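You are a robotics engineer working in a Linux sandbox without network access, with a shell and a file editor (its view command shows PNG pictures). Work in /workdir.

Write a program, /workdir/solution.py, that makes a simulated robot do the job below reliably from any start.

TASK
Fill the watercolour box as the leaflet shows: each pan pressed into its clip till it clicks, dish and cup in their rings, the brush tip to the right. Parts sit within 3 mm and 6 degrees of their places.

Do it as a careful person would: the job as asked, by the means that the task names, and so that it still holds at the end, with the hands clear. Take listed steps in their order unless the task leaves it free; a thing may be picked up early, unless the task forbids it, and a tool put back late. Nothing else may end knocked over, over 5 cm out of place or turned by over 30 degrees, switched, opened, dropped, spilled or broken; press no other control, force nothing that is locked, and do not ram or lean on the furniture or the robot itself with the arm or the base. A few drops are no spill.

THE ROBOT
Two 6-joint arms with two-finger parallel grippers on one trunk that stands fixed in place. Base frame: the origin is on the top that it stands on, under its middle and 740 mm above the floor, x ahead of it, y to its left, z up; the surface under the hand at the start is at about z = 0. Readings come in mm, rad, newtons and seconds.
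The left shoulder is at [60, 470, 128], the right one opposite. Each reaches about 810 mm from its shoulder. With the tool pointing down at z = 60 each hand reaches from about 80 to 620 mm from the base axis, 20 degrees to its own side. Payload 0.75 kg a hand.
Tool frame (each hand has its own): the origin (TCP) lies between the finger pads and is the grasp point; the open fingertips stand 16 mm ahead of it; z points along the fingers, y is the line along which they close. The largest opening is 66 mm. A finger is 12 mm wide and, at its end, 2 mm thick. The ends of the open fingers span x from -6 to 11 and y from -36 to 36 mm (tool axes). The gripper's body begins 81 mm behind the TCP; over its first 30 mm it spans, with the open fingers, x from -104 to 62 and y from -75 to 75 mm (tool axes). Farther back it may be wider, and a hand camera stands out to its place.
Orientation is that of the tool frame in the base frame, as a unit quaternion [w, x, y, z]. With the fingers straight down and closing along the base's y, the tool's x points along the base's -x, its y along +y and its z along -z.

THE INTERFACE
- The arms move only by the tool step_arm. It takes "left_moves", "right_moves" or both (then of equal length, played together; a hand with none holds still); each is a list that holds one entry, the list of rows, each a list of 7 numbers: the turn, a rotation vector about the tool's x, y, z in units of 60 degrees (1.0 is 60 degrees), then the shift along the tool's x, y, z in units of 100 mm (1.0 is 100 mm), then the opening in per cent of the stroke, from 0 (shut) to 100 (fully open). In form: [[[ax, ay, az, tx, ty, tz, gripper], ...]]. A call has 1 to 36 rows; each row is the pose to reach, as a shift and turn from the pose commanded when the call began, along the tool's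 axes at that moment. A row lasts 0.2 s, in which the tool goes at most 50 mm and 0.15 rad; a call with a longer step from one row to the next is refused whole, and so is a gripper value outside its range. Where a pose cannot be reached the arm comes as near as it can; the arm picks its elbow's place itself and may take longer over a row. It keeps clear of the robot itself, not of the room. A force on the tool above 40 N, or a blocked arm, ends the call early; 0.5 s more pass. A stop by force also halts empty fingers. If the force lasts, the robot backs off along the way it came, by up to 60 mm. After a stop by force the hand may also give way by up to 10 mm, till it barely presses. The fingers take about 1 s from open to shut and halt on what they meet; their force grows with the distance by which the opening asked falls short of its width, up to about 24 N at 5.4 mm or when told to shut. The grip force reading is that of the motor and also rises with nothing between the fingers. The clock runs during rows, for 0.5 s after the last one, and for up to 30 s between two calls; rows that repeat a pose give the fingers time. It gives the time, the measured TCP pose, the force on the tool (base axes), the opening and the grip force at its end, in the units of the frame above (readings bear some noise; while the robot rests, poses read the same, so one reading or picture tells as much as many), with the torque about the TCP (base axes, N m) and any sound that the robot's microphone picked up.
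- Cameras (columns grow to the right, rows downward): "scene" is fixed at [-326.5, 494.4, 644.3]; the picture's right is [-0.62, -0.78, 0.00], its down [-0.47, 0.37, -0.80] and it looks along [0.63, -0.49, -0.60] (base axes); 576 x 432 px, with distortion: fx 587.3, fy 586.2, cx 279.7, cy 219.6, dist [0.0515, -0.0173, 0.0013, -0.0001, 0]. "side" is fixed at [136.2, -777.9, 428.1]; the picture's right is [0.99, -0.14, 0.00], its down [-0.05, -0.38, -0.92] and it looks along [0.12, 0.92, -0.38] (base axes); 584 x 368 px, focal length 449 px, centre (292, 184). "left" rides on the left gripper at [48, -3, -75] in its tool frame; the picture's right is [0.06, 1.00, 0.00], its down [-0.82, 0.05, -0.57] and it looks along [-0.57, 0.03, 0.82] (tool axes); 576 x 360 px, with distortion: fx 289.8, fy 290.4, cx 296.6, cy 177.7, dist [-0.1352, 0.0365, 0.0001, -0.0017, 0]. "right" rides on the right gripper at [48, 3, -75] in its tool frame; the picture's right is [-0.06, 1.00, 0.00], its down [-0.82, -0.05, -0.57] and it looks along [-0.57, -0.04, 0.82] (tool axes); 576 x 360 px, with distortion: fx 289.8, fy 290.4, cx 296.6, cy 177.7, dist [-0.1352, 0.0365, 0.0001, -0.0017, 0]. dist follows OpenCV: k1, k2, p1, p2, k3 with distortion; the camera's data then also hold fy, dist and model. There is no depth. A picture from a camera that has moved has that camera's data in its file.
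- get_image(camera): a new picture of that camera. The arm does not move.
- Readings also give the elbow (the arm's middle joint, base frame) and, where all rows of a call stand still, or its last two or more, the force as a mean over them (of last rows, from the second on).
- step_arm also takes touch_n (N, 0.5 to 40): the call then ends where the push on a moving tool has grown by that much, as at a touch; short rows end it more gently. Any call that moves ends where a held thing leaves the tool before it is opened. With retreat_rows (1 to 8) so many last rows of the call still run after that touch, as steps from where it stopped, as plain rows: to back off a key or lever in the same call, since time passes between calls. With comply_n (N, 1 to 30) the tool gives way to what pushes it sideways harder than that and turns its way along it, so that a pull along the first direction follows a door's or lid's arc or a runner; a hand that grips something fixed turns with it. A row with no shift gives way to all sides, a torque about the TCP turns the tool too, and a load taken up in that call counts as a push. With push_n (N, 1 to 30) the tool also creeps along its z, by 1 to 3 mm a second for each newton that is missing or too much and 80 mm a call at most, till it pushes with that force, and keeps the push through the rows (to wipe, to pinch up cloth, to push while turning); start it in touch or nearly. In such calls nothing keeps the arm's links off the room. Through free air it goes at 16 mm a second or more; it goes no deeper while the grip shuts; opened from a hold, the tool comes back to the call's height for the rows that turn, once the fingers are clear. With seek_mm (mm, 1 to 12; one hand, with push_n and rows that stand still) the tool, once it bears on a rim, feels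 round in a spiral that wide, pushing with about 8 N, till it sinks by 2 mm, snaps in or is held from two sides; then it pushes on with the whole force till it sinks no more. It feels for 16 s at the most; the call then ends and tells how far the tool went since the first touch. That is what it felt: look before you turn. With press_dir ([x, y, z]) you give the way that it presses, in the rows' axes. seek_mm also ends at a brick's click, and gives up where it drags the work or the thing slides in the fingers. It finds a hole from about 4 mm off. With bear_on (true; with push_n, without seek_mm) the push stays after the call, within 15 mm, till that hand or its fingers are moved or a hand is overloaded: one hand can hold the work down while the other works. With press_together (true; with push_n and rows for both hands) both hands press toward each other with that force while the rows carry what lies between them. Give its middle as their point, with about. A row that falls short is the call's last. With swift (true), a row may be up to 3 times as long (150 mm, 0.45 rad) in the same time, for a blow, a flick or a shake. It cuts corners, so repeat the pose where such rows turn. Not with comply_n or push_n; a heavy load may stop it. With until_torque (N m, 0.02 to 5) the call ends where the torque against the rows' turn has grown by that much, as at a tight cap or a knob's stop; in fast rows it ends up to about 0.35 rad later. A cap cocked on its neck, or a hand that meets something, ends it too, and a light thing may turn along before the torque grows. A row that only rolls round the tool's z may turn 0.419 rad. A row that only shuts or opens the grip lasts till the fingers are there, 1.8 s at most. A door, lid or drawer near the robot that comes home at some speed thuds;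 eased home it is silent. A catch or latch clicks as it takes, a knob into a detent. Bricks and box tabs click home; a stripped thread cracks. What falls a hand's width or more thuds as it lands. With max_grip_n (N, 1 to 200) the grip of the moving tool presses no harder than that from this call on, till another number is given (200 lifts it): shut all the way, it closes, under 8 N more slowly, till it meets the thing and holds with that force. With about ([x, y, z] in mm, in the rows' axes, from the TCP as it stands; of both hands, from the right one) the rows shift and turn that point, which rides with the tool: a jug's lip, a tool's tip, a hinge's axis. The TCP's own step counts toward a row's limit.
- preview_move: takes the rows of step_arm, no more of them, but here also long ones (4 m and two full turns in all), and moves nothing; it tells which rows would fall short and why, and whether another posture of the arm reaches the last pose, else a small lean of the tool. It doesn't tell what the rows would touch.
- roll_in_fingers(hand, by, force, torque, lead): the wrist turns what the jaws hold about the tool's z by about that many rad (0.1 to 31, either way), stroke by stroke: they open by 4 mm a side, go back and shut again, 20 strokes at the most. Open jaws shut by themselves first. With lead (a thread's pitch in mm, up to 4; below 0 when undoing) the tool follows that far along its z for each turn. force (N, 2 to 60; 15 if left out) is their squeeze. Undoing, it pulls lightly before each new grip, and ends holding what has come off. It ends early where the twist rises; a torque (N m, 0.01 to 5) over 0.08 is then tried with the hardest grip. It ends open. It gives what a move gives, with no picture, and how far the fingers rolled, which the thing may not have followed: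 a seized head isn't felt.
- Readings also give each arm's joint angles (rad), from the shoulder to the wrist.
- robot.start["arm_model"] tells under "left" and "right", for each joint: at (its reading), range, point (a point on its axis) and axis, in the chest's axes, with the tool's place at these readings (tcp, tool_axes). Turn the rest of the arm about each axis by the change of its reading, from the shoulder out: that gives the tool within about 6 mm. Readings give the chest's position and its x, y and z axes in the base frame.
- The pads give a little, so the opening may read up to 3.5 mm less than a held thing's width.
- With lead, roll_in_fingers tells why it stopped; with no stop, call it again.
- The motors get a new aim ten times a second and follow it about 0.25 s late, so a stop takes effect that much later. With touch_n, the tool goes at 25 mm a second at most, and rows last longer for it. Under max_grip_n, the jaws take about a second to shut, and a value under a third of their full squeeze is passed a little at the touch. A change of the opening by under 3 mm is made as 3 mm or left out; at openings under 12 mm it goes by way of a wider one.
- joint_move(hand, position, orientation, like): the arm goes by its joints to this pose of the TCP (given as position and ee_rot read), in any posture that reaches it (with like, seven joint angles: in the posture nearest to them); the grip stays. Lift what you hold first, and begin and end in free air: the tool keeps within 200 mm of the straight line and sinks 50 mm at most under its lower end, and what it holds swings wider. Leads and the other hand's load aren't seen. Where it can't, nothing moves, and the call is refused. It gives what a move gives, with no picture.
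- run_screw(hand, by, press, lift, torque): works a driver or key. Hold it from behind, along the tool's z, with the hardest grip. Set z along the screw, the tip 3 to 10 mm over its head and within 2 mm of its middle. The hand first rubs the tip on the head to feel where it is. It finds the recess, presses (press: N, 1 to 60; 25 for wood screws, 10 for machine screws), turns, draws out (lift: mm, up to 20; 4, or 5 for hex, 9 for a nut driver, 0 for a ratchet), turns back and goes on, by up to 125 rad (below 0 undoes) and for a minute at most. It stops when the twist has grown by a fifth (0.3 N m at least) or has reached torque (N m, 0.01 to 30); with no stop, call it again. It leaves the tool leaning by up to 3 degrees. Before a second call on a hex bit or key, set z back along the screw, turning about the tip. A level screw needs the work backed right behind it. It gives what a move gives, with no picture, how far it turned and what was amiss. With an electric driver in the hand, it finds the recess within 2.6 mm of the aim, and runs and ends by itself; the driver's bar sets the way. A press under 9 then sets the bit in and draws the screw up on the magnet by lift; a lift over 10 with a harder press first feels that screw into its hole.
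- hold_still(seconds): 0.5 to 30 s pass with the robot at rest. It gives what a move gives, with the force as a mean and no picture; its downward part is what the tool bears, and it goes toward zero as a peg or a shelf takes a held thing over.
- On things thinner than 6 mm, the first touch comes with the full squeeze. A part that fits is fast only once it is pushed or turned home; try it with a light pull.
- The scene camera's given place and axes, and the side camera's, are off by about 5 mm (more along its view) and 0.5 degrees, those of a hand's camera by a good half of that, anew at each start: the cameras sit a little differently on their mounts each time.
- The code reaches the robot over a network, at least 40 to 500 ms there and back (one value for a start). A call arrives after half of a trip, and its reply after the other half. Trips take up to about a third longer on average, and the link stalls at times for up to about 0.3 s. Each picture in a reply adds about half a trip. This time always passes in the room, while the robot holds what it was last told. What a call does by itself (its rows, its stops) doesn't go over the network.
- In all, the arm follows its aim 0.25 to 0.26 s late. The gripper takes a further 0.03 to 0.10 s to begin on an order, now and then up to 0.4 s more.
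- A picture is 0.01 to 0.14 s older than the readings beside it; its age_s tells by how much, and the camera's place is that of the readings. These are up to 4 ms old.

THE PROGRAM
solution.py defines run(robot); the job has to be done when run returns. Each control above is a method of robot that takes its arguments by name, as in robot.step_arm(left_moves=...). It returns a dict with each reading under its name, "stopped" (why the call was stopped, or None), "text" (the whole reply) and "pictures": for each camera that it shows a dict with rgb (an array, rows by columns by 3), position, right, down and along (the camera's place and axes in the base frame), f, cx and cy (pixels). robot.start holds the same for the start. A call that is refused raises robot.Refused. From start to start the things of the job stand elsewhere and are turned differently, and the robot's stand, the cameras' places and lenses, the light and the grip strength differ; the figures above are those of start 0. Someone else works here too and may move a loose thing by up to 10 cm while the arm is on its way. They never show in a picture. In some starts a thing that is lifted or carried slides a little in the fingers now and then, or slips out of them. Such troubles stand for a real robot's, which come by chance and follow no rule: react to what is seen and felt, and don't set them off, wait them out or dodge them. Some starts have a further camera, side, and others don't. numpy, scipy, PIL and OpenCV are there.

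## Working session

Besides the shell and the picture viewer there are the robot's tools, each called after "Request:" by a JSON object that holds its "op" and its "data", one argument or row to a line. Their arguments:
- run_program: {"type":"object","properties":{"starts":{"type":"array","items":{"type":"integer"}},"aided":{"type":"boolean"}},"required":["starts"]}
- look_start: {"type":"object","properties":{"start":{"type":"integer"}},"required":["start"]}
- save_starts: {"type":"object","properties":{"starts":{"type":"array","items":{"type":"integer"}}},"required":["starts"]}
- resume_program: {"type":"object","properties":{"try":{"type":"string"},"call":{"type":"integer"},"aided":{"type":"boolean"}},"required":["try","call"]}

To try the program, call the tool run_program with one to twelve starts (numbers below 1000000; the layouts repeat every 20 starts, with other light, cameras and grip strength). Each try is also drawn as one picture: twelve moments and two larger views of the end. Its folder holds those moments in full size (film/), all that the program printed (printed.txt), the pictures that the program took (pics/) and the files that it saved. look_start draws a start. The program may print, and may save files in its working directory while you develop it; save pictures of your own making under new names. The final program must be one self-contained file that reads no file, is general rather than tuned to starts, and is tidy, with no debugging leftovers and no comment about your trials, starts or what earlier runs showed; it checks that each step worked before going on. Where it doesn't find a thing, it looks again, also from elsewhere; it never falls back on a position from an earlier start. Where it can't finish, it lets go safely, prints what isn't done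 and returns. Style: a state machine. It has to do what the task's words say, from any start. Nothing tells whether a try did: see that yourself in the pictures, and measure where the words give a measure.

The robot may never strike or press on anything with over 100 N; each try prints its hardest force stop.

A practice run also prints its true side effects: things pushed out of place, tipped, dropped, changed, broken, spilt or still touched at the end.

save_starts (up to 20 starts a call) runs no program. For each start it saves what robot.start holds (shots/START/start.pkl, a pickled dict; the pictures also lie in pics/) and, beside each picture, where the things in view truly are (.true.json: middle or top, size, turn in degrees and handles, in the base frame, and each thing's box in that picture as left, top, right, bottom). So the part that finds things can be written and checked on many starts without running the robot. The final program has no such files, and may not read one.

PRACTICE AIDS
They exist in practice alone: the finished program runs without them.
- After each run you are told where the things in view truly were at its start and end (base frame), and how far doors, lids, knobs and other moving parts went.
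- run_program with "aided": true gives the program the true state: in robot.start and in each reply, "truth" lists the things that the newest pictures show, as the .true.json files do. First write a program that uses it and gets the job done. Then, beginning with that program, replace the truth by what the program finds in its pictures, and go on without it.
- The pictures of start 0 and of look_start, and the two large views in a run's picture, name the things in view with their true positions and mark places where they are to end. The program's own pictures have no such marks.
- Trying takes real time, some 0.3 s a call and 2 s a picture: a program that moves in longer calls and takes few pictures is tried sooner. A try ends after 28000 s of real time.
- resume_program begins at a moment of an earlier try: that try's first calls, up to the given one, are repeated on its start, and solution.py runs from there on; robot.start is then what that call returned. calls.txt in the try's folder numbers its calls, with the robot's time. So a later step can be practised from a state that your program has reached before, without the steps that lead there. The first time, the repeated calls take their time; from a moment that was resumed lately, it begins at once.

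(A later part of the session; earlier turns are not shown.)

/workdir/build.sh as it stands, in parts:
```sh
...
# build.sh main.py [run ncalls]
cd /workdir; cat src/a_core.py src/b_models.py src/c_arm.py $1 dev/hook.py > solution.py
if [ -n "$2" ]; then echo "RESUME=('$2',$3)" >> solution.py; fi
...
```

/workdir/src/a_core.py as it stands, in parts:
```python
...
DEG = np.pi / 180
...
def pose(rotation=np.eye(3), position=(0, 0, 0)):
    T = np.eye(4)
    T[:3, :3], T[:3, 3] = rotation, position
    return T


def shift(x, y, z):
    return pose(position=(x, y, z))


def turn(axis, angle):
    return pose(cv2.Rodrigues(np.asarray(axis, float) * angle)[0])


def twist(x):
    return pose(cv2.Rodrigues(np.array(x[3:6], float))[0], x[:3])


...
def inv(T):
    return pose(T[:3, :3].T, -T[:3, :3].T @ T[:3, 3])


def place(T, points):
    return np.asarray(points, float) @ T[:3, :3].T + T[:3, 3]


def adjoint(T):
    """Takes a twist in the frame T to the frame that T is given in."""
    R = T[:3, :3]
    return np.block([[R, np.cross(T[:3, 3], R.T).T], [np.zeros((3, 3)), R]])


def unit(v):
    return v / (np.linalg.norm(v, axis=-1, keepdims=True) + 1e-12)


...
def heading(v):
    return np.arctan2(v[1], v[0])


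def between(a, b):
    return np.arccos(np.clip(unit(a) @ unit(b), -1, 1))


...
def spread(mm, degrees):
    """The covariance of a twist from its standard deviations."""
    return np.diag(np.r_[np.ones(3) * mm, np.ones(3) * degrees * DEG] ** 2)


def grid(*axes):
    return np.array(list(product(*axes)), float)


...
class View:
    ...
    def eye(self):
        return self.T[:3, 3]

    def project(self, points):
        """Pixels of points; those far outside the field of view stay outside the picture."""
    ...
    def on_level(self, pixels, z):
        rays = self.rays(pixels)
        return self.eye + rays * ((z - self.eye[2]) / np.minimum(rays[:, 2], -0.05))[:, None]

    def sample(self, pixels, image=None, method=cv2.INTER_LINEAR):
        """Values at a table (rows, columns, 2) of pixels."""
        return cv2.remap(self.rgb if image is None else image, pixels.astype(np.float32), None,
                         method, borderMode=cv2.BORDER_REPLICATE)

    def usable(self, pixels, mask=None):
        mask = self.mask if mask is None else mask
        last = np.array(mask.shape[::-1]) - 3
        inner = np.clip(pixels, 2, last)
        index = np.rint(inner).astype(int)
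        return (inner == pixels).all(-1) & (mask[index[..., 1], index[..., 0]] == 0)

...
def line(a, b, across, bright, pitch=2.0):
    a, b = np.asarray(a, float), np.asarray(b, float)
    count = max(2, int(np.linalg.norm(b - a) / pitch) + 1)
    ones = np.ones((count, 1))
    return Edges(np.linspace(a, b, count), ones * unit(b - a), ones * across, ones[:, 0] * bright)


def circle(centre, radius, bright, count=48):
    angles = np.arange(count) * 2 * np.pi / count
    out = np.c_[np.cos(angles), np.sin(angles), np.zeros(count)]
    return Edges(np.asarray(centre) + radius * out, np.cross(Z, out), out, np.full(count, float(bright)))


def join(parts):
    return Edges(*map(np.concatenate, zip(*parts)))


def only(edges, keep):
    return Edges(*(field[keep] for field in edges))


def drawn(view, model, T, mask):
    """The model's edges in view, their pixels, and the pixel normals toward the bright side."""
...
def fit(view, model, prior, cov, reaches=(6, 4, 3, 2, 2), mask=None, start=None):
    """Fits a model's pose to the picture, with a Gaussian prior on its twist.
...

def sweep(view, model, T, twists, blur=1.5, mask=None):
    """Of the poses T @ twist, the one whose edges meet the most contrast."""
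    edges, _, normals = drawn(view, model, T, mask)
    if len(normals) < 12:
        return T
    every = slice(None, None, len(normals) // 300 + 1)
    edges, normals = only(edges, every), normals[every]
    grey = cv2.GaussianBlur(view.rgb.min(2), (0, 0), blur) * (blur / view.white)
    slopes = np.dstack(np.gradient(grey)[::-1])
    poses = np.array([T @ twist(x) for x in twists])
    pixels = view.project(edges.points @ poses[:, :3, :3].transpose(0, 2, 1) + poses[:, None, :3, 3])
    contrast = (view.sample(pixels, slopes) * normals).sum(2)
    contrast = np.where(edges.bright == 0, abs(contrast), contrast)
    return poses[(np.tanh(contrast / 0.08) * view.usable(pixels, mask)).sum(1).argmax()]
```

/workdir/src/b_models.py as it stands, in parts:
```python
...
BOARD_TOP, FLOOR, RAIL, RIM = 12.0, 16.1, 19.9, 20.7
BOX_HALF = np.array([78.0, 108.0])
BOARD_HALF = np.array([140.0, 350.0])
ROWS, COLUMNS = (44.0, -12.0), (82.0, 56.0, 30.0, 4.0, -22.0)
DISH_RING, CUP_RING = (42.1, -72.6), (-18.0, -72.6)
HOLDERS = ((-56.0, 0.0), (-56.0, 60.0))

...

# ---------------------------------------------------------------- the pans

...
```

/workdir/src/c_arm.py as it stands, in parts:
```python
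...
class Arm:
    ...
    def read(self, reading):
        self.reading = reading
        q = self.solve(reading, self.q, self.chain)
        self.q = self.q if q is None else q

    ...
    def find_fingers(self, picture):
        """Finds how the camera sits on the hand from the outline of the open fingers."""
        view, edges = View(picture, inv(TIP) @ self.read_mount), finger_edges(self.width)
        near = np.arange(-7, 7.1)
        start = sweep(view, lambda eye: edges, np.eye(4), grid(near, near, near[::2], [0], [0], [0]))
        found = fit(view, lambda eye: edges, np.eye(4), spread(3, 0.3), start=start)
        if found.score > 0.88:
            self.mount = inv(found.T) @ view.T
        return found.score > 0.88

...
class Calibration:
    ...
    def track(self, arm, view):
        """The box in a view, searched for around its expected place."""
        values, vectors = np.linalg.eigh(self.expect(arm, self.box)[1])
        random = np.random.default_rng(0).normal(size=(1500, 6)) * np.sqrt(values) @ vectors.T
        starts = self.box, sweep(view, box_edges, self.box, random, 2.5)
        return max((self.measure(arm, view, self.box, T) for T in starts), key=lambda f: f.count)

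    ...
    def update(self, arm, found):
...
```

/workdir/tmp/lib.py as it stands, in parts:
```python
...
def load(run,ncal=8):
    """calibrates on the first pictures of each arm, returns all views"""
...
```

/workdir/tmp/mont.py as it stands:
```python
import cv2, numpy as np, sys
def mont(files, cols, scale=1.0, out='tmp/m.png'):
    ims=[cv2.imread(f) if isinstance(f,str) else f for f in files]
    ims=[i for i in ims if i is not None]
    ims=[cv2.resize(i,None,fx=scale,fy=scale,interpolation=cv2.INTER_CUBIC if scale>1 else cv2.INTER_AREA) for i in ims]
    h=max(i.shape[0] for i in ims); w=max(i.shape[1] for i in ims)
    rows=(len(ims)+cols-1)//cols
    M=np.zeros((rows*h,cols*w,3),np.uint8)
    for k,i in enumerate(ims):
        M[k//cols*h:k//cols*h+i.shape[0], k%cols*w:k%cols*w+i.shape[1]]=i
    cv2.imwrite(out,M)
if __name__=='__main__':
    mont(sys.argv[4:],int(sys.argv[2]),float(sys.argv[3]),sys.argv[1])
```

View /workdir/tmp/m.png

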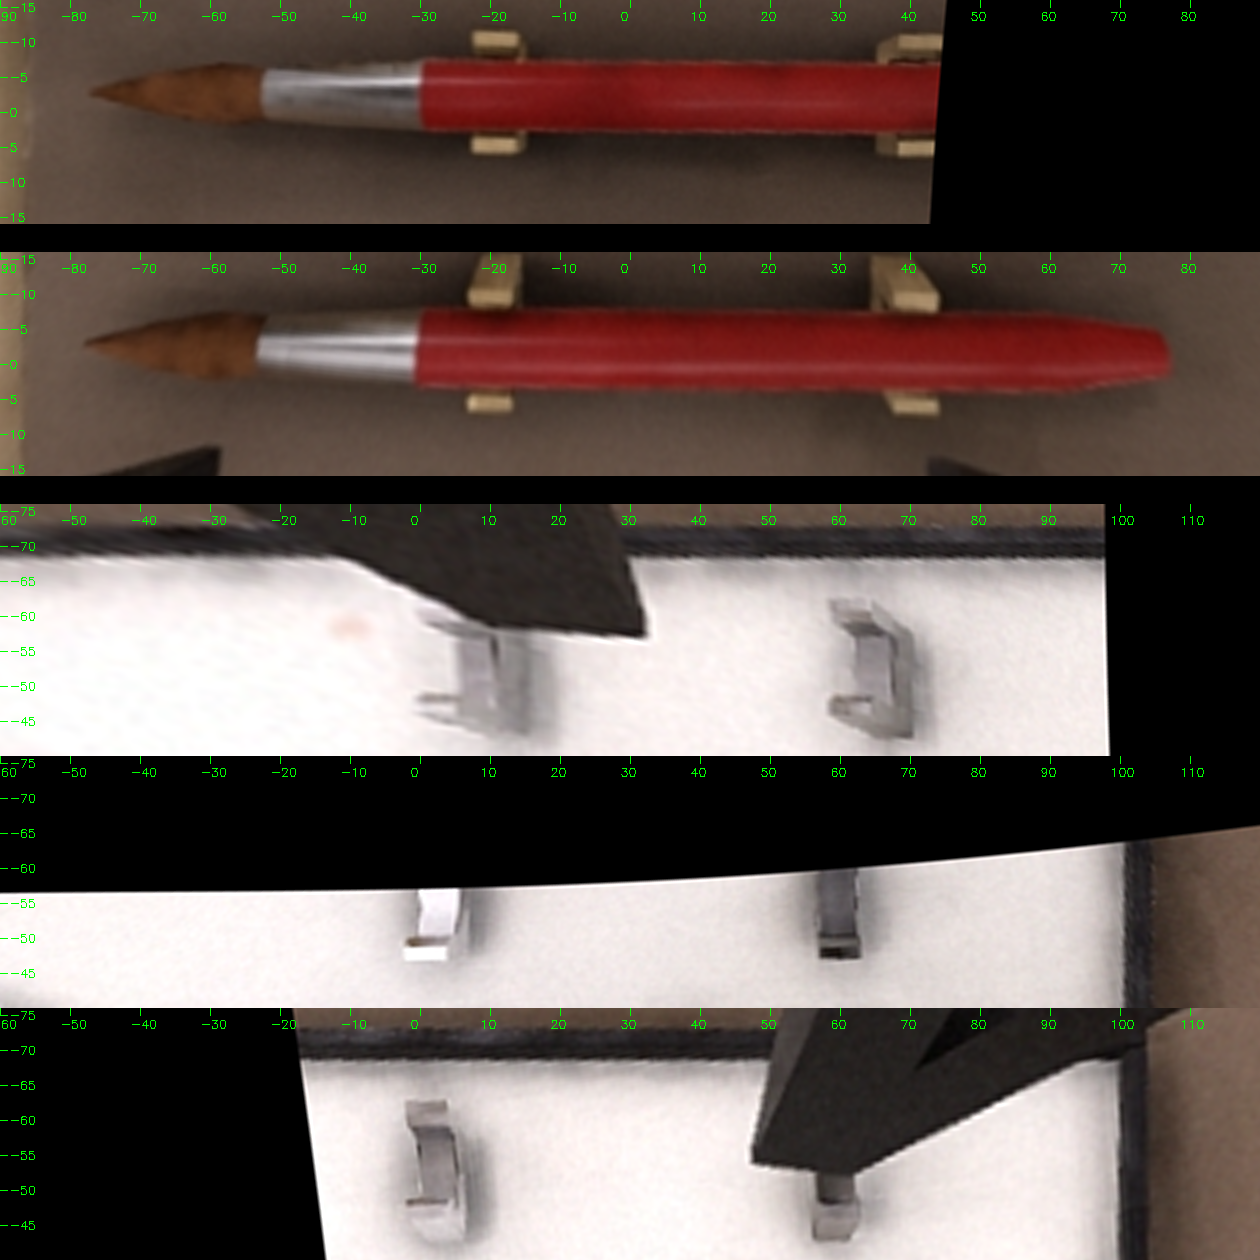

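```bash
cd /workdir && cp -r src src_old && python3 - <<'E'
import re
s=open('src/a_core.py').read()
old=s[s.index('def sweep(view'):]
new='''def contrasts(view, model, T, twists, blur, mask=None):
    """For each of the poses T @ twist, how much contrast the model's edges meet there."""
    edges, _, normals = drawn(view, model, T, mask)
    if len(normals) < 12:
        return np.zeros(len(twists))
    every = slice(None, None, len(normals) // 300 + 1)
    edges, normals = only(edges, every), normals[every]
    grey = cv2.GaussianBlur(view.rgb.min(2), (0, 0), blur) * (blur / view.white)
    slopes = np.dstack(np.gradient(grey)[::-1])
    poses = np.array([T @ twist(x) for x in twists])
    pixels = view.project(edges.points @ poses[:, :3, :3].transpose(0, 2, 1) + poses[:, None, :3, 3])
    contrast = (view.sample(pixels, slopes) * normals).sum(2)
    contrast = np.where(edges.bright == 0, abs(contrast), contrast)
    return (np.tanh(contrast / 0.08) * view.usable(pixels, mask)).sum(1)


def sweep(views, model, T, twists, blur=1.5, mask=None):
    """Of the poses T @ twist, the one whose edges meet the most contrast in all views."""
    total = sum(contrasts(view, model, T, twists, blur, mask) for view in views)
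    return T @ twist(twists[total.argmax()]) if total.any() else T
'''
s=s.replace(old,new)
s=s.replace('''def grid(*axes):
    return np.array(list(product(*axes)), float)
''','''def turned(cov, T):
    """A twist's covariance in the axes of the frame T."""
    axes = adjoint(pose(T[:3, :3]))
    return axes.T @ cov @ axes


def grid(*axes):
    return np.array(list(product(*axes)), float)


def around(reach, step):
    return np.arange(-reach, reach + step / 2, step)
''')
open('src/a_core.py','w').write(s)

s=open('src/c_arm.py').read()
s=s.replace('''        near = np.arange(-7, 7.1)
        start = sweep(view, lambda eye: edges, np.eye(4), grid(near, near, near[::2], [0], [0], [0]))
''','''        shifts = grid(around(7, 1), around(7, 1), around(7, 2), [0], [0], [0])
        start = sweep([view], lambda eye: edges, np.eye(4), shifts)
''')
s=s.replace("sweep(view, box_edges, self.box, random, 2.5)","sweep([view], box_edges, self.box, random, 2.5)")
open('src/c_arm.py','w').write(s)

s=open('src/b_models.py').read()
s=s[:s.index('# ---------------------------------------------------------------- the pans')].rstrip()+'\n'
s=s.replace("HOLDERS = ((-56.0, 0.0), (-56.0, 60.0))","HOLDERS = ((-55.5, 0.0), (-55.5, 60.0))")
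s=s.replace("BOARD_HALF = np.array([140.0, 350.0])\n","")
s+='''

# ---------------------------------------------------------------- the board and the leaflet

BOARD_HALF = np.array([140.0, 350.0])
# The leaflet's frame is at the middle of its foot; it leans back, toward +x.
LEAFLET_HALF, LEAFLET_LEAN = np.array([210.0, 152.0]), 29.5 * DEG


def board_edges(eye):
    x, y = BOARD_HALF
    return join(edges for s in (1, -1) for edges in (
        line((s * x, -y, BOARD_TOP), (s * x, y, BOARD_TOP), s * X, 1, 6),
        line((-x, s * y, BOARD_TOP), (x, s * y, BOARD_TOP), s * Y, 1, 6)))


def leaflet_edges(eye):
    foot, slope = LEAFLET_HALF[0] * Y, turn(Y, LEAFLET_LEAN)[:3, 2]
    sides = [line(s * foot, s * foot + 150 * slope, -s * Y, 1, 4) for s in (1, -1)]
    return join(sides + [line(-foot, foot, X, 1, 4)])
'''
open('src/b_models.py','w').write(s)
E
cat > src/d_things.py <<'E'


# ---------------------------------------------------------------- the things

# A thing's frame is at its middle, with z up as it sits in the box and x along its length.
PAN_HALF = np.array([15.0, 9.5, 6.0])
PAINT = np.array([13.75, 8.27, 6.0])
CORNERS = grid((-1, 1), (-1, 1), (-1, 1))
FERRULE, BUTT = -29.7, 76.5


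def pan_lines():
    axes, outline = np.eye(3), []
    for k, first, second in product(range(3), (1, -1), (1, -1)):
        faces = np.array([first * axes[(k + 1) % 3], second * axes[(k + 2) % 3]])
        out, run = faces.sum(0), axes[k] * (PAN_HALF[k] - 1.2)
        middle = np.clip(out * PAN_HALF, (-14.75, -9.27, -5.0), (14.75, 9.27, 5.9))  # rounded edges
        outline.append((faces, line(middle - run, middle + run, out, -1, 1.0)))
    paint = []
    for k, side in product((0, 1), (1, -1)):
        middle, run = (side * axes[k] + Z) * PAINT, axes[1 - k] * (PAINT[1 - k] - 1.2)
        paint.append(line(middle - run, middle + run, side * axes[k], 1, 1.0))
    return outline, join(paint)


PAN_OUTLINE, PAINT_OUTLINE = pan_lines()


def pan_edges(eye):
    parts = [edges for faces, edges in PAN_OUTLINE if (faces @ eye > abs(faces) @ PAN_HALF).sum() == 1]
    return join(parts + [PAINT_OUTLINE] * int(unit(eye - PAINT * Z)[2] > 0.2))


def round_outline(eye, radius, half, bright):
    parts = []
    for end in (1, -1):
        ring = circle(end * half * Z, radius, bright, 90)
        outline = (ring.across @ eye > radius) != (end * eye[2] > half)
        parts.append(only(ring._replace(across=ring.across + end * Z), outline))
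    off_axis = np.hypot(*eye[:2])
    for side in (1, -1) if off_axis > radius else ():
        out = turn(Z, heading(eye) + side * np.arccos(radius / off_axis))[:3, 0]
        parts.append(line(radius * out - (half - 1) * Z, radius * out + (half - 1) * Z, out, bright, 1.5))
    return parts


def dish_edges(eye):
    mouth = [circle(7.7 * Z, 21.6, 1, 70)] * int(unit(eye)[2] > 0.3)
    return join(round_outline(eye, 24.3, 7.7, -1) + mouth)


def cup_edges(eye):
    lip = circle(16.8 * Z, 16.3, 0, 70)
    mouth = [only(lip, lip.across @ eye > 16.3)] * int(unit(eye - 17 * Z)[2] > 0.2)
    return join(round_outline(eye, 16.4, 16.8, 1) + mouth)


def brush_edges(eye):
    side = unit(np.cross(X, eye))
    near = np.cross(side, X)
    parts = [line(FERRULE * X + 4.4 * near - 2 * side, FERRULE * X + 4.4 * near + 2 * side, -X, 1, 0.4),
             line(BUTT * X - 1.5 * side, BUTT * X + 1.5 * side, X, 1, 0.4)]
    outline = ((-75, 0.6, -62, 3.8), (-61, 4.0, -54, 4.0), (-29, 5.0, 61, 5.0), (63, 4.8, 75, 3.1))
    for (a, first, b, last), s in product(outline, (1, -1)):
        parts.append(line(a * X + s * first * side, b * X + s * last * side, s * side, 1, 1.5))
    return join(parts)


def round_hull(radius, half):
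    return np.concatenate([circle(z * Z, radius, 0, 16).points for z in (half, -half)])


# half: half its size; hull: points on its outside; edges: its model for the cameras;
# spins: the turns about z that leave it as it was; rests: the ways in which it can lie;
# depths: how far above its middle the fingers may end while it is put in the box, best first;
# beyond: how far past its middle they reach to set it down elsewhere.
Kind = namedtuple('Kind', 'name half hull edges spins rests depths beyond')
UPRIGHT, OVER = np.eye(4), turn(X, np.pi)
ROUND_SPINS = [turn(Z, angle) for angle in np.arange(0, 360, 15) * DEG]
ROUND_RESTS = [UPRIGHT, OVER] + [spin @ turn(Y, np.pi / 2) for spin in ROUND_SPINS[::3]]
PAN_RESTS = [UPRIGHT, OVER] + [rest for s in (1, -1) for rest in (
    turn(X, s * np.pi / 2), turn(Z, np.pi / 2) @ turn(Y, s * np.pi / 2))]
BRUSH_HULL = grid(around(76, 9.5), (-5, 5), (-5, 5))
PAN = Kind('pan', PAN_HALF, CORNERS * PAN_HALF, pan_edges, ROUND_SPINS[::12], PAN_RESTS, (2.5,), -1.0)
DISH = Kind('dish', np.array([24.5, 24.5, 8.0]), round_hull(24.5, 8), dish_edges,
            ROUND_SPINS, ROUND_RESTS, (2.0,), 3.0)
CUP = Kind('cup', np.array([16.5, 16.5, 17.0]), round_hull(16.5, 17), cup_edges,
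           ROUND_SPINS, ROUND_RESTS, (2.0, 8.0), 5.0)
BRUSH = Kind('brush', np.array([76.5, 5.0, 5.0]), BRUSH_HULL, brush_edges,
             [UPRIGHT], [UPRIGHT], (-4.0, -2.0, -1.0), 2.0)

# The leaflet's order: the far row of pans from the left, the near row, dish, cup and brush.
COLOURS = {'yellow': (230, 206, 28), 'orange': (231, 119, 22), 'red': (211, 36, 30),
           'pink': (228, 126, 156), 'violet': (120, 52, 142), 'blue': (48, 71, 175),
           'teal': (29, 160, 155), 'green': (53, 140, 38), 'brown': (130, 66, 30), 'black': (42, 37, 34)}
HOMES = {name: (PAN, shift(x, y, FLOOR + 6)) for name, (x, y) in zip(COLOURS, product(ROWS, COLUMNS))}
HOMES.update(dish=(DISH, shift(*DISH_RING, FLOOR + 8)), cup=(CUP, shift(*CUP_RING, FLOOR + 17)),
             brush=(BRUSH, shift(HOLDERS[0][0], 19.0, 27.0) @ turn(Z, np.pi / 2)))


class Thing:
    """A thing as it was seen: its pose, how good that sight was, and the colour of its paint."""

    def __init__(self, kind, T, quality=0.0, paint=None):
        self.kind, self.T, self.quality, self.paint = kind, T, quality, paint

    @property
    def middle(self):
        return self.T[:3, 3]

    @property
    def hull(self):
        return place(self.T, self.kind.hull)

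    def is_at(self, point):
        return (abs(place(inv(self.T), point)) < self.kind.half + 4).all()


# ---------------------------------------------------------------- finding the things

LYING, TILTED = spread(np.array([6, 6, 2.0]), np.array([1.5, 1.5, 12])), spread(5, 12)
Patch = namedtuple('Patch', 'look pixel length width yaw')


def patches(view):
    """The compact patches that stand out as white, as vivid or as a hole in white."""
    pale = view.rgb.min(2)
    vivid = 1 - (pale + 10) / (view.rgb.max(2) + 10)
    found = []
    for look, image, levels in (('vivid', vivid, np.arange(0.72, 0.3, -0.06)),
                                ('white', pale, np.arange(60, 250, 10))):
        for level in levels:
            shown = ((image > level) & (view.mask == 0)).astype(np.uint8)
            contours, tree = cv2.findContours(shown, cv2.RETR_CCOMP, cv2.CHAIN_APPROX_SIMPLE)
            for index, contour in enumerate(contours):
                area, hull, hole = cv2.contourArea(contour), cv2.convexHull(contour), tree[0, index, 3] >= 0
                if area < 100 or area < 0.8 * cv2.contourArea(hull) or (hole and look == 'vivid'):
                    continue
                flat = view.on_level(hull[:, 0], 22.0)[:, :2].astype(np.float32)
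                middle, size, angle = cv2.minAreaRect(flat)
                patch = Patch('hole' if hole else look, view.project((*middle, 22.0)), max(size), min(size),
                              (angle + 90 * (size[1] > size[0])) * DEG)
                if not any(other.look == patch.look and np.hypot(*(other.pixel - patch.pixel)) < 3
                           and abs(other.width / patch.width - 1) < 0.2 for other in found):
                    found.append(patch)
    return found


def resting(view, table, kind, patch, rotation, spot=(0, 0, 0), lift=0.0):
    """The pose of a thing that lies on whatever is under it, with a spot of it on a patch."""
    T = turn(Z, patch.yaw) @ rotation
    spot, height = place(T, spot), lift - place(T, kind.hull)[:, 2].min()
    ground = table.ground(view.on_level([patch.pixel], BOARD_TOP + height + spot[2])[0] - spot)
    return shift(*(view.on_level([patch.pixel], ground + height + spot[2])[0] - spot)) @ T


def guesses(view, table, patch):
    """What a patch may be: for each kind that has its size, the poses to try."""
    def sized(shortest, longest, narrowest, widest):
        return shortest < patch.length < longest and narrowest < patch.width < widest

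    def lying(kind):
        return kind, [resting(view, table, kind, patch, rest) for rest in kind.rests]

    if patch.look != 'white' and sized(19, 34, 10, 22):
        yield PAN, [resting(view, table, PAN, patch, UPRIGHT, PAINT * Z)]
    if patch.look == 'white' and sized(18, 44, 9, 34):
        yield lying(PAN)
    if patch.look == 'white' and sized(43, 70, 15, 62):
        yield lying(DISH)
    if patch.look == 'vivid' and sized(28, 68, 26, 52):
        yield lying(CUP)
    if patch.look == 'vivid' and sized(55, 125, 6, 17):
        spots = (FERRULE + patch.length / 2, BUTT - patch.length / 2)
        yield BRUSH, [resting(view, table, BRUSH, patch, spin, x * X, lift)
                      for spin, x, lift in product(ROUND_SPINS[::12], spots, (0, 6))]


def merit(found):
    """The edges that were found, less those that are missing."""
    return found.count * (2 - 1 / max(found.score, 0.1))


def settled(T):
    """The pose without a tilt that is too small to be real."""
    k = abs(T[2, :3]).argmax()
    up = T[:3, k] * np.sign(T[2, k])
    tilt = between(up, Z)
    return T if tilt > 7 * DEG else pose(turn(unit(np.cross(up, Z)), tilt)[:3, :3] @ T[:3, :3], T[:3, 3])


def paint_colour(view, T):
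    pixels = view.project(place(T, grid(around(9, 3), around(4, 2), [PAINT[2]])))
    pixels = pixels[view.usable(pixels)]
    facing = unit(place(inv(T), view.eye))[2] > 0.45
    return np.median(view.sample(pixels[None])[0], axis=0) if facing and len(pixels) > 15 else None


def explain(view, kind, poses):
    """The thing that fits the picture best from these poses, lying flat or else tilted; or None."""
    distance = np.linalg.norm(poses[0][:3, 3] - view.eye)
    reaches = (min(12, int(1500 / distance)), 4, 3, 2, 2)
    fits = [fit(view, kind.edges, T, turned(LYING, T), reaches) for T in poses]
    best = max(fits, key=lambda found: merit(found) + 6 * found.T[2, 2])
    if 0.35 < best.score < 0.88:
        tilt = np.arctan(BOARD_TOP / kind.half[0] / 1.5)
        starts = [pose((turn(spin[:3, 0], tilt) @ best.T)[:3, :3], best.T[:3, 3]) for spin in ROUND_SPINS[::4]]
        tilted = max((fit(view, kind.edges, T, TILTED, (4,) + reaches[1:]) for T in starts), key=merit)
        best = tilted if tilted.score > max(0.8, best.score + 0.1) else best
    whole = len(kind.edges(place(inv(best.T), view.eye)).points)
    if best.score < 0.7 or best.count < 0.4 * whole:
        return None
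    T = settled(best.T)
    thing = Thing(kind, T, merit(best) / whole / distance, paint_colour(view, T) if kind is PAN else None)
    thing.fit = best  #D
    return thing


def find_things(view, table, kinds, expected=(), inside=False):
    """The loose things in a view. White patches in the box count only where inside is set."""
    found = []
    for thing in expected:
        shifts = grid(around(12, 1.5), around(12, 1.5), (0,), (0,), (0,), around(8, 4) * DEG)
        twists = shifts @ adjoint(pose(thing.T[:3, :3]))
        found.append(explain(view, thing.kind, [sweep([view], thing.kind.edges, thing.T, twists, 2.0)]))
    found = [thing for thing in found if thing]
    for patch in sorted(patches(view), key=lambda patch: patch.look == 'white'):
        point = view.on_level([patch.pixel], 22.0)[0]
        known = [thing for thing in found if thing.fit.score > 0.9 and thing.T[2, 2] > 0.9]
        if (table.open_to_search(point, inside or patch.look != 'white')
                and not any(thing.is_at(point) for thing in known)):
            tries = [explain(view, kind, poses) for kind, poses in guesses(view, table, patch) if kind in kinds]
            found += [thing for thing in tries if thing]
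    return sifted(found)


def sifted(things):
    """Of things that were seen in the same place, the one that was seen best."""
    kept = []
    for thing in sorted(things, key=lambda thing: -thing.quality):
        same = [other for other in kept if other.is_at(thing.middle) or thing.is_at(other.middle)
                or other.kind is thing.kind is not PAN]
        if not same:
            kept.append(thing)
    return kept


def name_colours(paints):
    """Which colour each paint is, under the light that explains them all best."""
    casts = np.exp(grid(around(0.2, 0.1), [0], around(0.2, 0.1)))
    shades = around(0.24, 0.08)
    seen = np.log(np.array(paints) + 40.0)
    best = np.inf, None, None
    for level, cast in product(np.exp(around(0.7, 0.1)), casts):
        expected = np.exp(shades)[:, None, None] * level * cast * np.array(list(COLOURS.values()))
        misses = ((seen[:, None, None] - np.log(np.minimum(expected, 255) + 40)) ** 2).sum(3)
        costs = (misses + 0.5 * shades[:, None] ** 2).min(1)
        rows, columns = linear_sum_assignment(costs)
        total = costs[rows, columns].sum() + 0.3 * (np.log(cast) ** 2).sum() + 0.02 * np.log(level) ** 2
        if total < best[0]:
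            best = total, costs, zip(rows, columns)
    return {list(COLOURS)[column]: row for row, column in best[2] if best[1][row, column] < 0.25}
E
sed -i 's/for f in(.a_core.,.b_models.,.c_arm.))/for f in("a_core","b_models","d_things","c_arm"))/' tmp/lib.py; head -3 tmp/lib.py
python3 - <<'E'
import pickle,numpy as np
st=pickle.load(open('shots/0/start.pkl','rb')); print(np.round(st['arm_model']['left']['range'],2).tolist()); print(np.round(st['arm_model']['left']['point']).tolist(), st['arm_model']['left']['tcp'])
E
```

```text
import sys,pickle,time,json; sys.path[:0]=['dev','tmp','src']
exec(''.join(open(f'src/{f}.py').read() for f in("a_core","b_models","d_things","c_arm")))
from mont import mont
[[-3.05, 3.05], [-1.82, 1.22], [0.0, 0.0], [0.03, 3.11], [-3.05, 3.05], [-1.83, 2.2], [-3.05, 3.05]]
[[60.0, 470.0, -48.0], [60.0, 470.0, 0.0], [60.0, 470.0, 0.0], [57.0, 471.0, 306.0], [245.0, 413.0, 342.0], [339.0, 385.0, 360.0], [337.0, 385.0, 255.0]] [335.5, 385.6, 160.3]
```

```bash
cd /workdir && grep -v "reach" runs/008_start0/dbg.txt | cut -c1-210 | head -75
```

```text
[20 t=32.3] === pan 0 (0, 0)
[20 t=32.3] resumed left [-2.79 -0.83  3.94 -0.19 -0.21  0.09]
[22 t=42.0] pan [ 323.73  222.19   18.61   -0.13    0.32 -107.8 ] 1.0 [323.0, 222.0, 18.0]
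[27 t=47.6] grip 29.0 24.4 [-0.2  -0.15 -0.31]
[28 t=47.6] hand [-0.03  0.35 -0.1  -0.37  0.02  0.04] 1.0
[31 t=53.4] see hand [-0.03 -0.03 -0.06 -0.62 -0.03 -0.04] 0.95 box [ 0.14 -0.02  0.47  0.06 -0.13 -0.03] 0.86 221
[31 t=53.4]   pan in slot [-0.33 -1.2  28.38 -1.11 -0.09 -0.23] F [0.5 0.  2.1]
[33 t=55.0] see hand [ 0.02 -0.01  0.18 -0.09  0.01  0.02] 1.0 box [-0.35  0.34 -0.43  0.    0.15  0.05] 0.86 173
[33 t=55.0]   pan in slot [-0.36  0.09  6.67 -0.19 -0.39  0.04] F [0.  0.3 2.1]
[39 t=59.4] see hand [ 0.03 -0.01  0.06 -0.06 -0.07 -0.02] 1.0 box [ 0.34 -0.15 -0.13 -0.01  0.04 -0.04] 0.82 165
[39 t=59.4]   pan in slot [-0.64  0.49  5.64 -0.08 -0.08  0.11] F [ 0.  -0.2 -2.2]
[41 t=61.1] see hand [ 0.07  0.09 -0.09  0.78 -0.18 -0.09] 1.0 box [ 0.05 -0.04  0.31  0.2   0.02  0.08] 0.83 155
[41 t=61.1]   pan in slot [-0.26  0.06  1.04  0.45 -0.23 -0.2 ] F [-1.3  1.5  3.6]
[42 t=62.8] press 5
[43 t=62.8] see hand [-0.02  0.01  0.01  0.25 -0.17 -0.04] 1.0 box [-0.13  0.24 -0.16 -0.    0.    0.03] 0.8 148
[43 t=62.8]   pan in slot [-0.11  0.08  0.8   0.78 -0.58 -0.37] F [-0.15 -0.31  8.13]
[44 t=64.4] press 12
[45 t=64.4] see hand [-0.01 -0.    0.01  0.07 -0.07  0.02] 1.0 box [-0.05 -0.23  0.16  0.08  0.01 -0.03] 0.83 149
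[45 t=64.4]   pan in slot [-0.11  0.24  0.54  0.89 -0.92 -0.49] F [ 1.87 -2.08 13.92]
[46 t=66.1]   text: heard: snap
[46 t=66.1] press 20
[47 t=66.1] see hand [-0.03 -0.04  0.05 -0.3   0.03  0.1 ] 0.99 box [ 0.25  0.3  -0.04  0.01  0.01 -0.  ] 0.83 146
[47 t=66.1]   pan in slot [-0.02  0.1  -0.26  0.75 -1.09 -0.51] F [ 3.71 -3.81 17.79]
[48 t=67.8] press 28
[49 t=67.8] see hand [-0.05 -0.11  0.17 -0.73  0.24  0.19] 0.99 box [-0.34  0.14 -0.08 -0.01 -0.01  0.02] 0.81 141
[49 t=67.8]   pan in slot [-0.01  0.33 -0.49  0.24 -0.96 -0.46] F [ 3.48 -4.52 22.24]
[53 t=71.0] box [ 0.2   0.11  0.23 -0.12 -0.11  0.07] 0.89 188
[53 t=71.0] after [ 0.09  0.26 -0.05 -0.03 -0.06 -0.45] 0.97 [('paint pan', [339.0, 92.0, 22.0], -90.0, 0), ('enamel pa', [295.0, 10.0, 20.0], -90.0, 0)] [ 0.5 -0.2 -3.5] [-2.79  2.84 10.24]
[57 t=75.5] touch [ 0.6 -1.1  2.3]
[58 t=77.0] tip press 5 [ 0.99 -1.57  7.24] [ 0.68  0.96  0.71 -0.14  0.05 -0.07]
[59 t=78.4] tip press 12 [ 3.   -3.75  9.97] [ 0.52  1.07  0.79 -0.09 -0.03  0.1 ]
[60 t=79.8] tip press 20 [ 1.61 -3.25 15.52] [ 0.35  1.19  0.79  0.03 -0.19  0.29]
[61 t=81.2] tip press 28 [ 1.96 -3.15 23.44] [ 0.19  1.35  0.88 -0.02 -0.36  0.53]
[62 t=82.7] tip press 34 [ 3.19 -4.84 26.36] [-0.08  1.56  0.87 -0.08 -0.69  0.78]
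[65 t=85.6] box [-0.67  0.24 -0.02 -0.19 -0.01 -0.13] 0.85 246
[65 t=85.6] after [-0.04  0.33 -0.16  1.7  -0.33 -0.34] 0.99 [('paint pan', [338.0, 93.0, 22.0], -90.0, 0), ('enamel pa', [294.0, 11.0, 20.0], -90.0, 0)] [ 0.19 -0.31 -2.62] [ 0.9  -5.76 34.98]
[65 t=85.6] === pan 1 (0, 0)
[68 t=93.0] pan [ 254.49  241.26   18.37   -0.03   -0.21 -171.86] 1.0 [254.0, 241.0, 18.0]
[73 t=98.3] grip 29.0 23.7 [-2.4   2.71 -0.35]
[74 t=98.3] hand [ 0.02  0.29 -0.09 -0.37 -0.1   0.03] 1.0
[78 t=106.5] see hand [-0.08 -0.   -0.12 -0.48  0.14  0.08] 0.96 box [ 0.18  0.36 -0.21 -0.01  0.15  0.12] 0.93 216
[78 t=106.5]   pan in slot [-0.26 -0.19 29.25 -0.62  0.06 -0.3 ] F [ 0.6 -0.9  2.2]
[80 t=108.0] see hand [-0.02 -0.    0.11 -0.1   0.21 -0.03] 0.98 box [-0.09  0.02  0.15  0.01 -0.01 -0.07] 0.91 192
[80 t=108.0]   pan in slot [ 0.51  0.35  7.12 -0.4   0.15 -0.03] F [-0.7 -0.9  2.1]
[86 t=112.5] see hand [-0.02 -0.02  0.02 -0.12  0.09  0.02] 0.99 box [ 0.04  0.33 -0.09 -0.03 -0.01 -0.01] 0.84 174
[86 t=112.5]   pan in slot [0.33 1.07 6.08 0.1  0.02 0.3 ] F [ 0.2  1.2 -1.3]
[88 t=114.4] see hand [ 0.01  0.06 -0.05  0.58  0.11  0.03] 1.0 box [-0.03 -0.07 -0.1   0.   -0.   -0.03] 0.91 174
[88 t=114.4]   pan in slot [-0.31  0.57  1.92  0.22 -0.09  0.33] F [-0.2  0.6  3.5]
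[91 t=116.7] box [-0.02 -0.08  0.31  0.06 -0.01  0.08] 0.91 225
[91 t=116.7] after [-0.34  0.49  0.11  0.2  -1.04 -0.13] 1.0 [('paint pan', [282.0, 93.0, 22.0], -90.0, 0), ('enamel pa', [294.0, 11.0, 20.0], -90.0, 0)] [ 0.4 -0.4 -2. ] [-0.88  1.44 16.38]
[95 t=121.2] touch [-0.7 -0.1  1.8]
[96 t=122.6] tip press 5 [ 1.06 -2.31  5.97] [ 0.62  1.97  0.73 -0.23  0.33  0.59]
[97 t=124.0] tip press 12 [ 2.22 -3.28 11.98] [ 0.45  2.02  0.81 -0.26  0.18  0.76]
[98 t=125.4] tip press 20 [ 1.52 -3.07 16.25] [ 0.36  2.18  0.78 -0.37  0.1   0.91]
[99 t=126.9] tip press 28 [-0.23 -1.63 24.24] [ 0.19  2.23  0.87 -0.4  -0.07  0.99]
[100 t=128.3] tip press 34 [ 2.16 -4.79 25.47] [ 0.06  2.41  0.86 -0.46 -0.22  1.32]
[103 t=131.2] box [-0.2   0.51 -0.18  0.11  0.06  0.08] 0.91 259
[103 t=131.2] after [-0.55  0.72 -0.07  1.36  0.49  0.1 ] 1.0 [('paint pan', [282.0, 94.0, 22.0], -90.0, 0), ('enamel pa', [294.0, 11.0, 20.0], -90.0, 0)] [-0.15  0.07 -2.76] [-0.13 -4.56 37.92]
[103 t=131.2] === pan 2 (0, 0)
[106 t=138.7] pan [192.09 162.1   18.51   0.29  -0.13   2.94] 1.0 [191.0, 162.0, 18.0]
[111 t=144.1] grip 29.0 24.6 [ 0.68 -0.76 -0.93]
[112 t=144.1] hand [ 0.07 -0.1   0.04  0.25 -0.6   0.25] 0.99
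[116 t=152.4] see hand [ 0.01  0.01 -0.2   0.63 -0.04 -0.07] 0.86 box [ 0.04  0.64  0.4  -0.03  0.14 -0.13] 0.82 234
[116 t=152.4]   pan in slot [-1.89  0.01 27.39 -0.78  0.16 -0.58] F [ 0.5 -1.6  2.1]
[119 t=154.8] see hand [ 0.04 -0.01  0.14 -0.14 -0.12  0.03] 0.99 box [ 0.18  0.12 -0.13 -0.11 -0.1   0.1 ] 0.79 174
[119 t=154.8]   pan in slot [ 0.18  0.05  7.29 -0.12  0.1   0.06] F [ 0.8 -1.4  1.8]
[125 t=159.2] see hand [ 0.    0.01  0.07 -0.02 -0.12  0.06] 0.98 box [-0.02 -0.01 -0.04 -0.05  0.01  0.04] 0.79 170
[125 t=159.2]   pan in slot [ 1.05 -0.17  7.16 -0.17 -0.1   0.1 ] F [ 1.7 -0.6 -0.1]
[127 t=161.1] see hand [ 0.03 -0.06 -0.01 -0.59 -0.06 -0.06] 1.0 box [-0.01 -0.14 -0.26 -0.03 -0.09  0.  ] 0.79 152
[127 t=161.1]   pan in slot [-0.49  0.53  1.17  0.24 -0.19 -0.06] F [0.1 0.3 2. ]
[128 t=162.8] press 5
[129 t=162.8] see hand [-0.03 -0.01 -0.02 -0.15 -0.05 -0.  ] 1.0 box [ 0.07 -0.37 -0.01  0.01 -0.01  0.  ] 0.79 151
[129 t=162.8]   pan in slot [-0.58  0.57  0.65  0.23 -0.03 -0.05] F [ 3.62 -5.04  5.12]
[130 t=164.5] press 12
[131 t=164.5] see hand [-0.01  0.01  0.01  0.11 -0.04 -0.02] 1.0 box [ 0.1   0.14  0.12 -0.04 -0.05 -0.  ] 0.82 146
```

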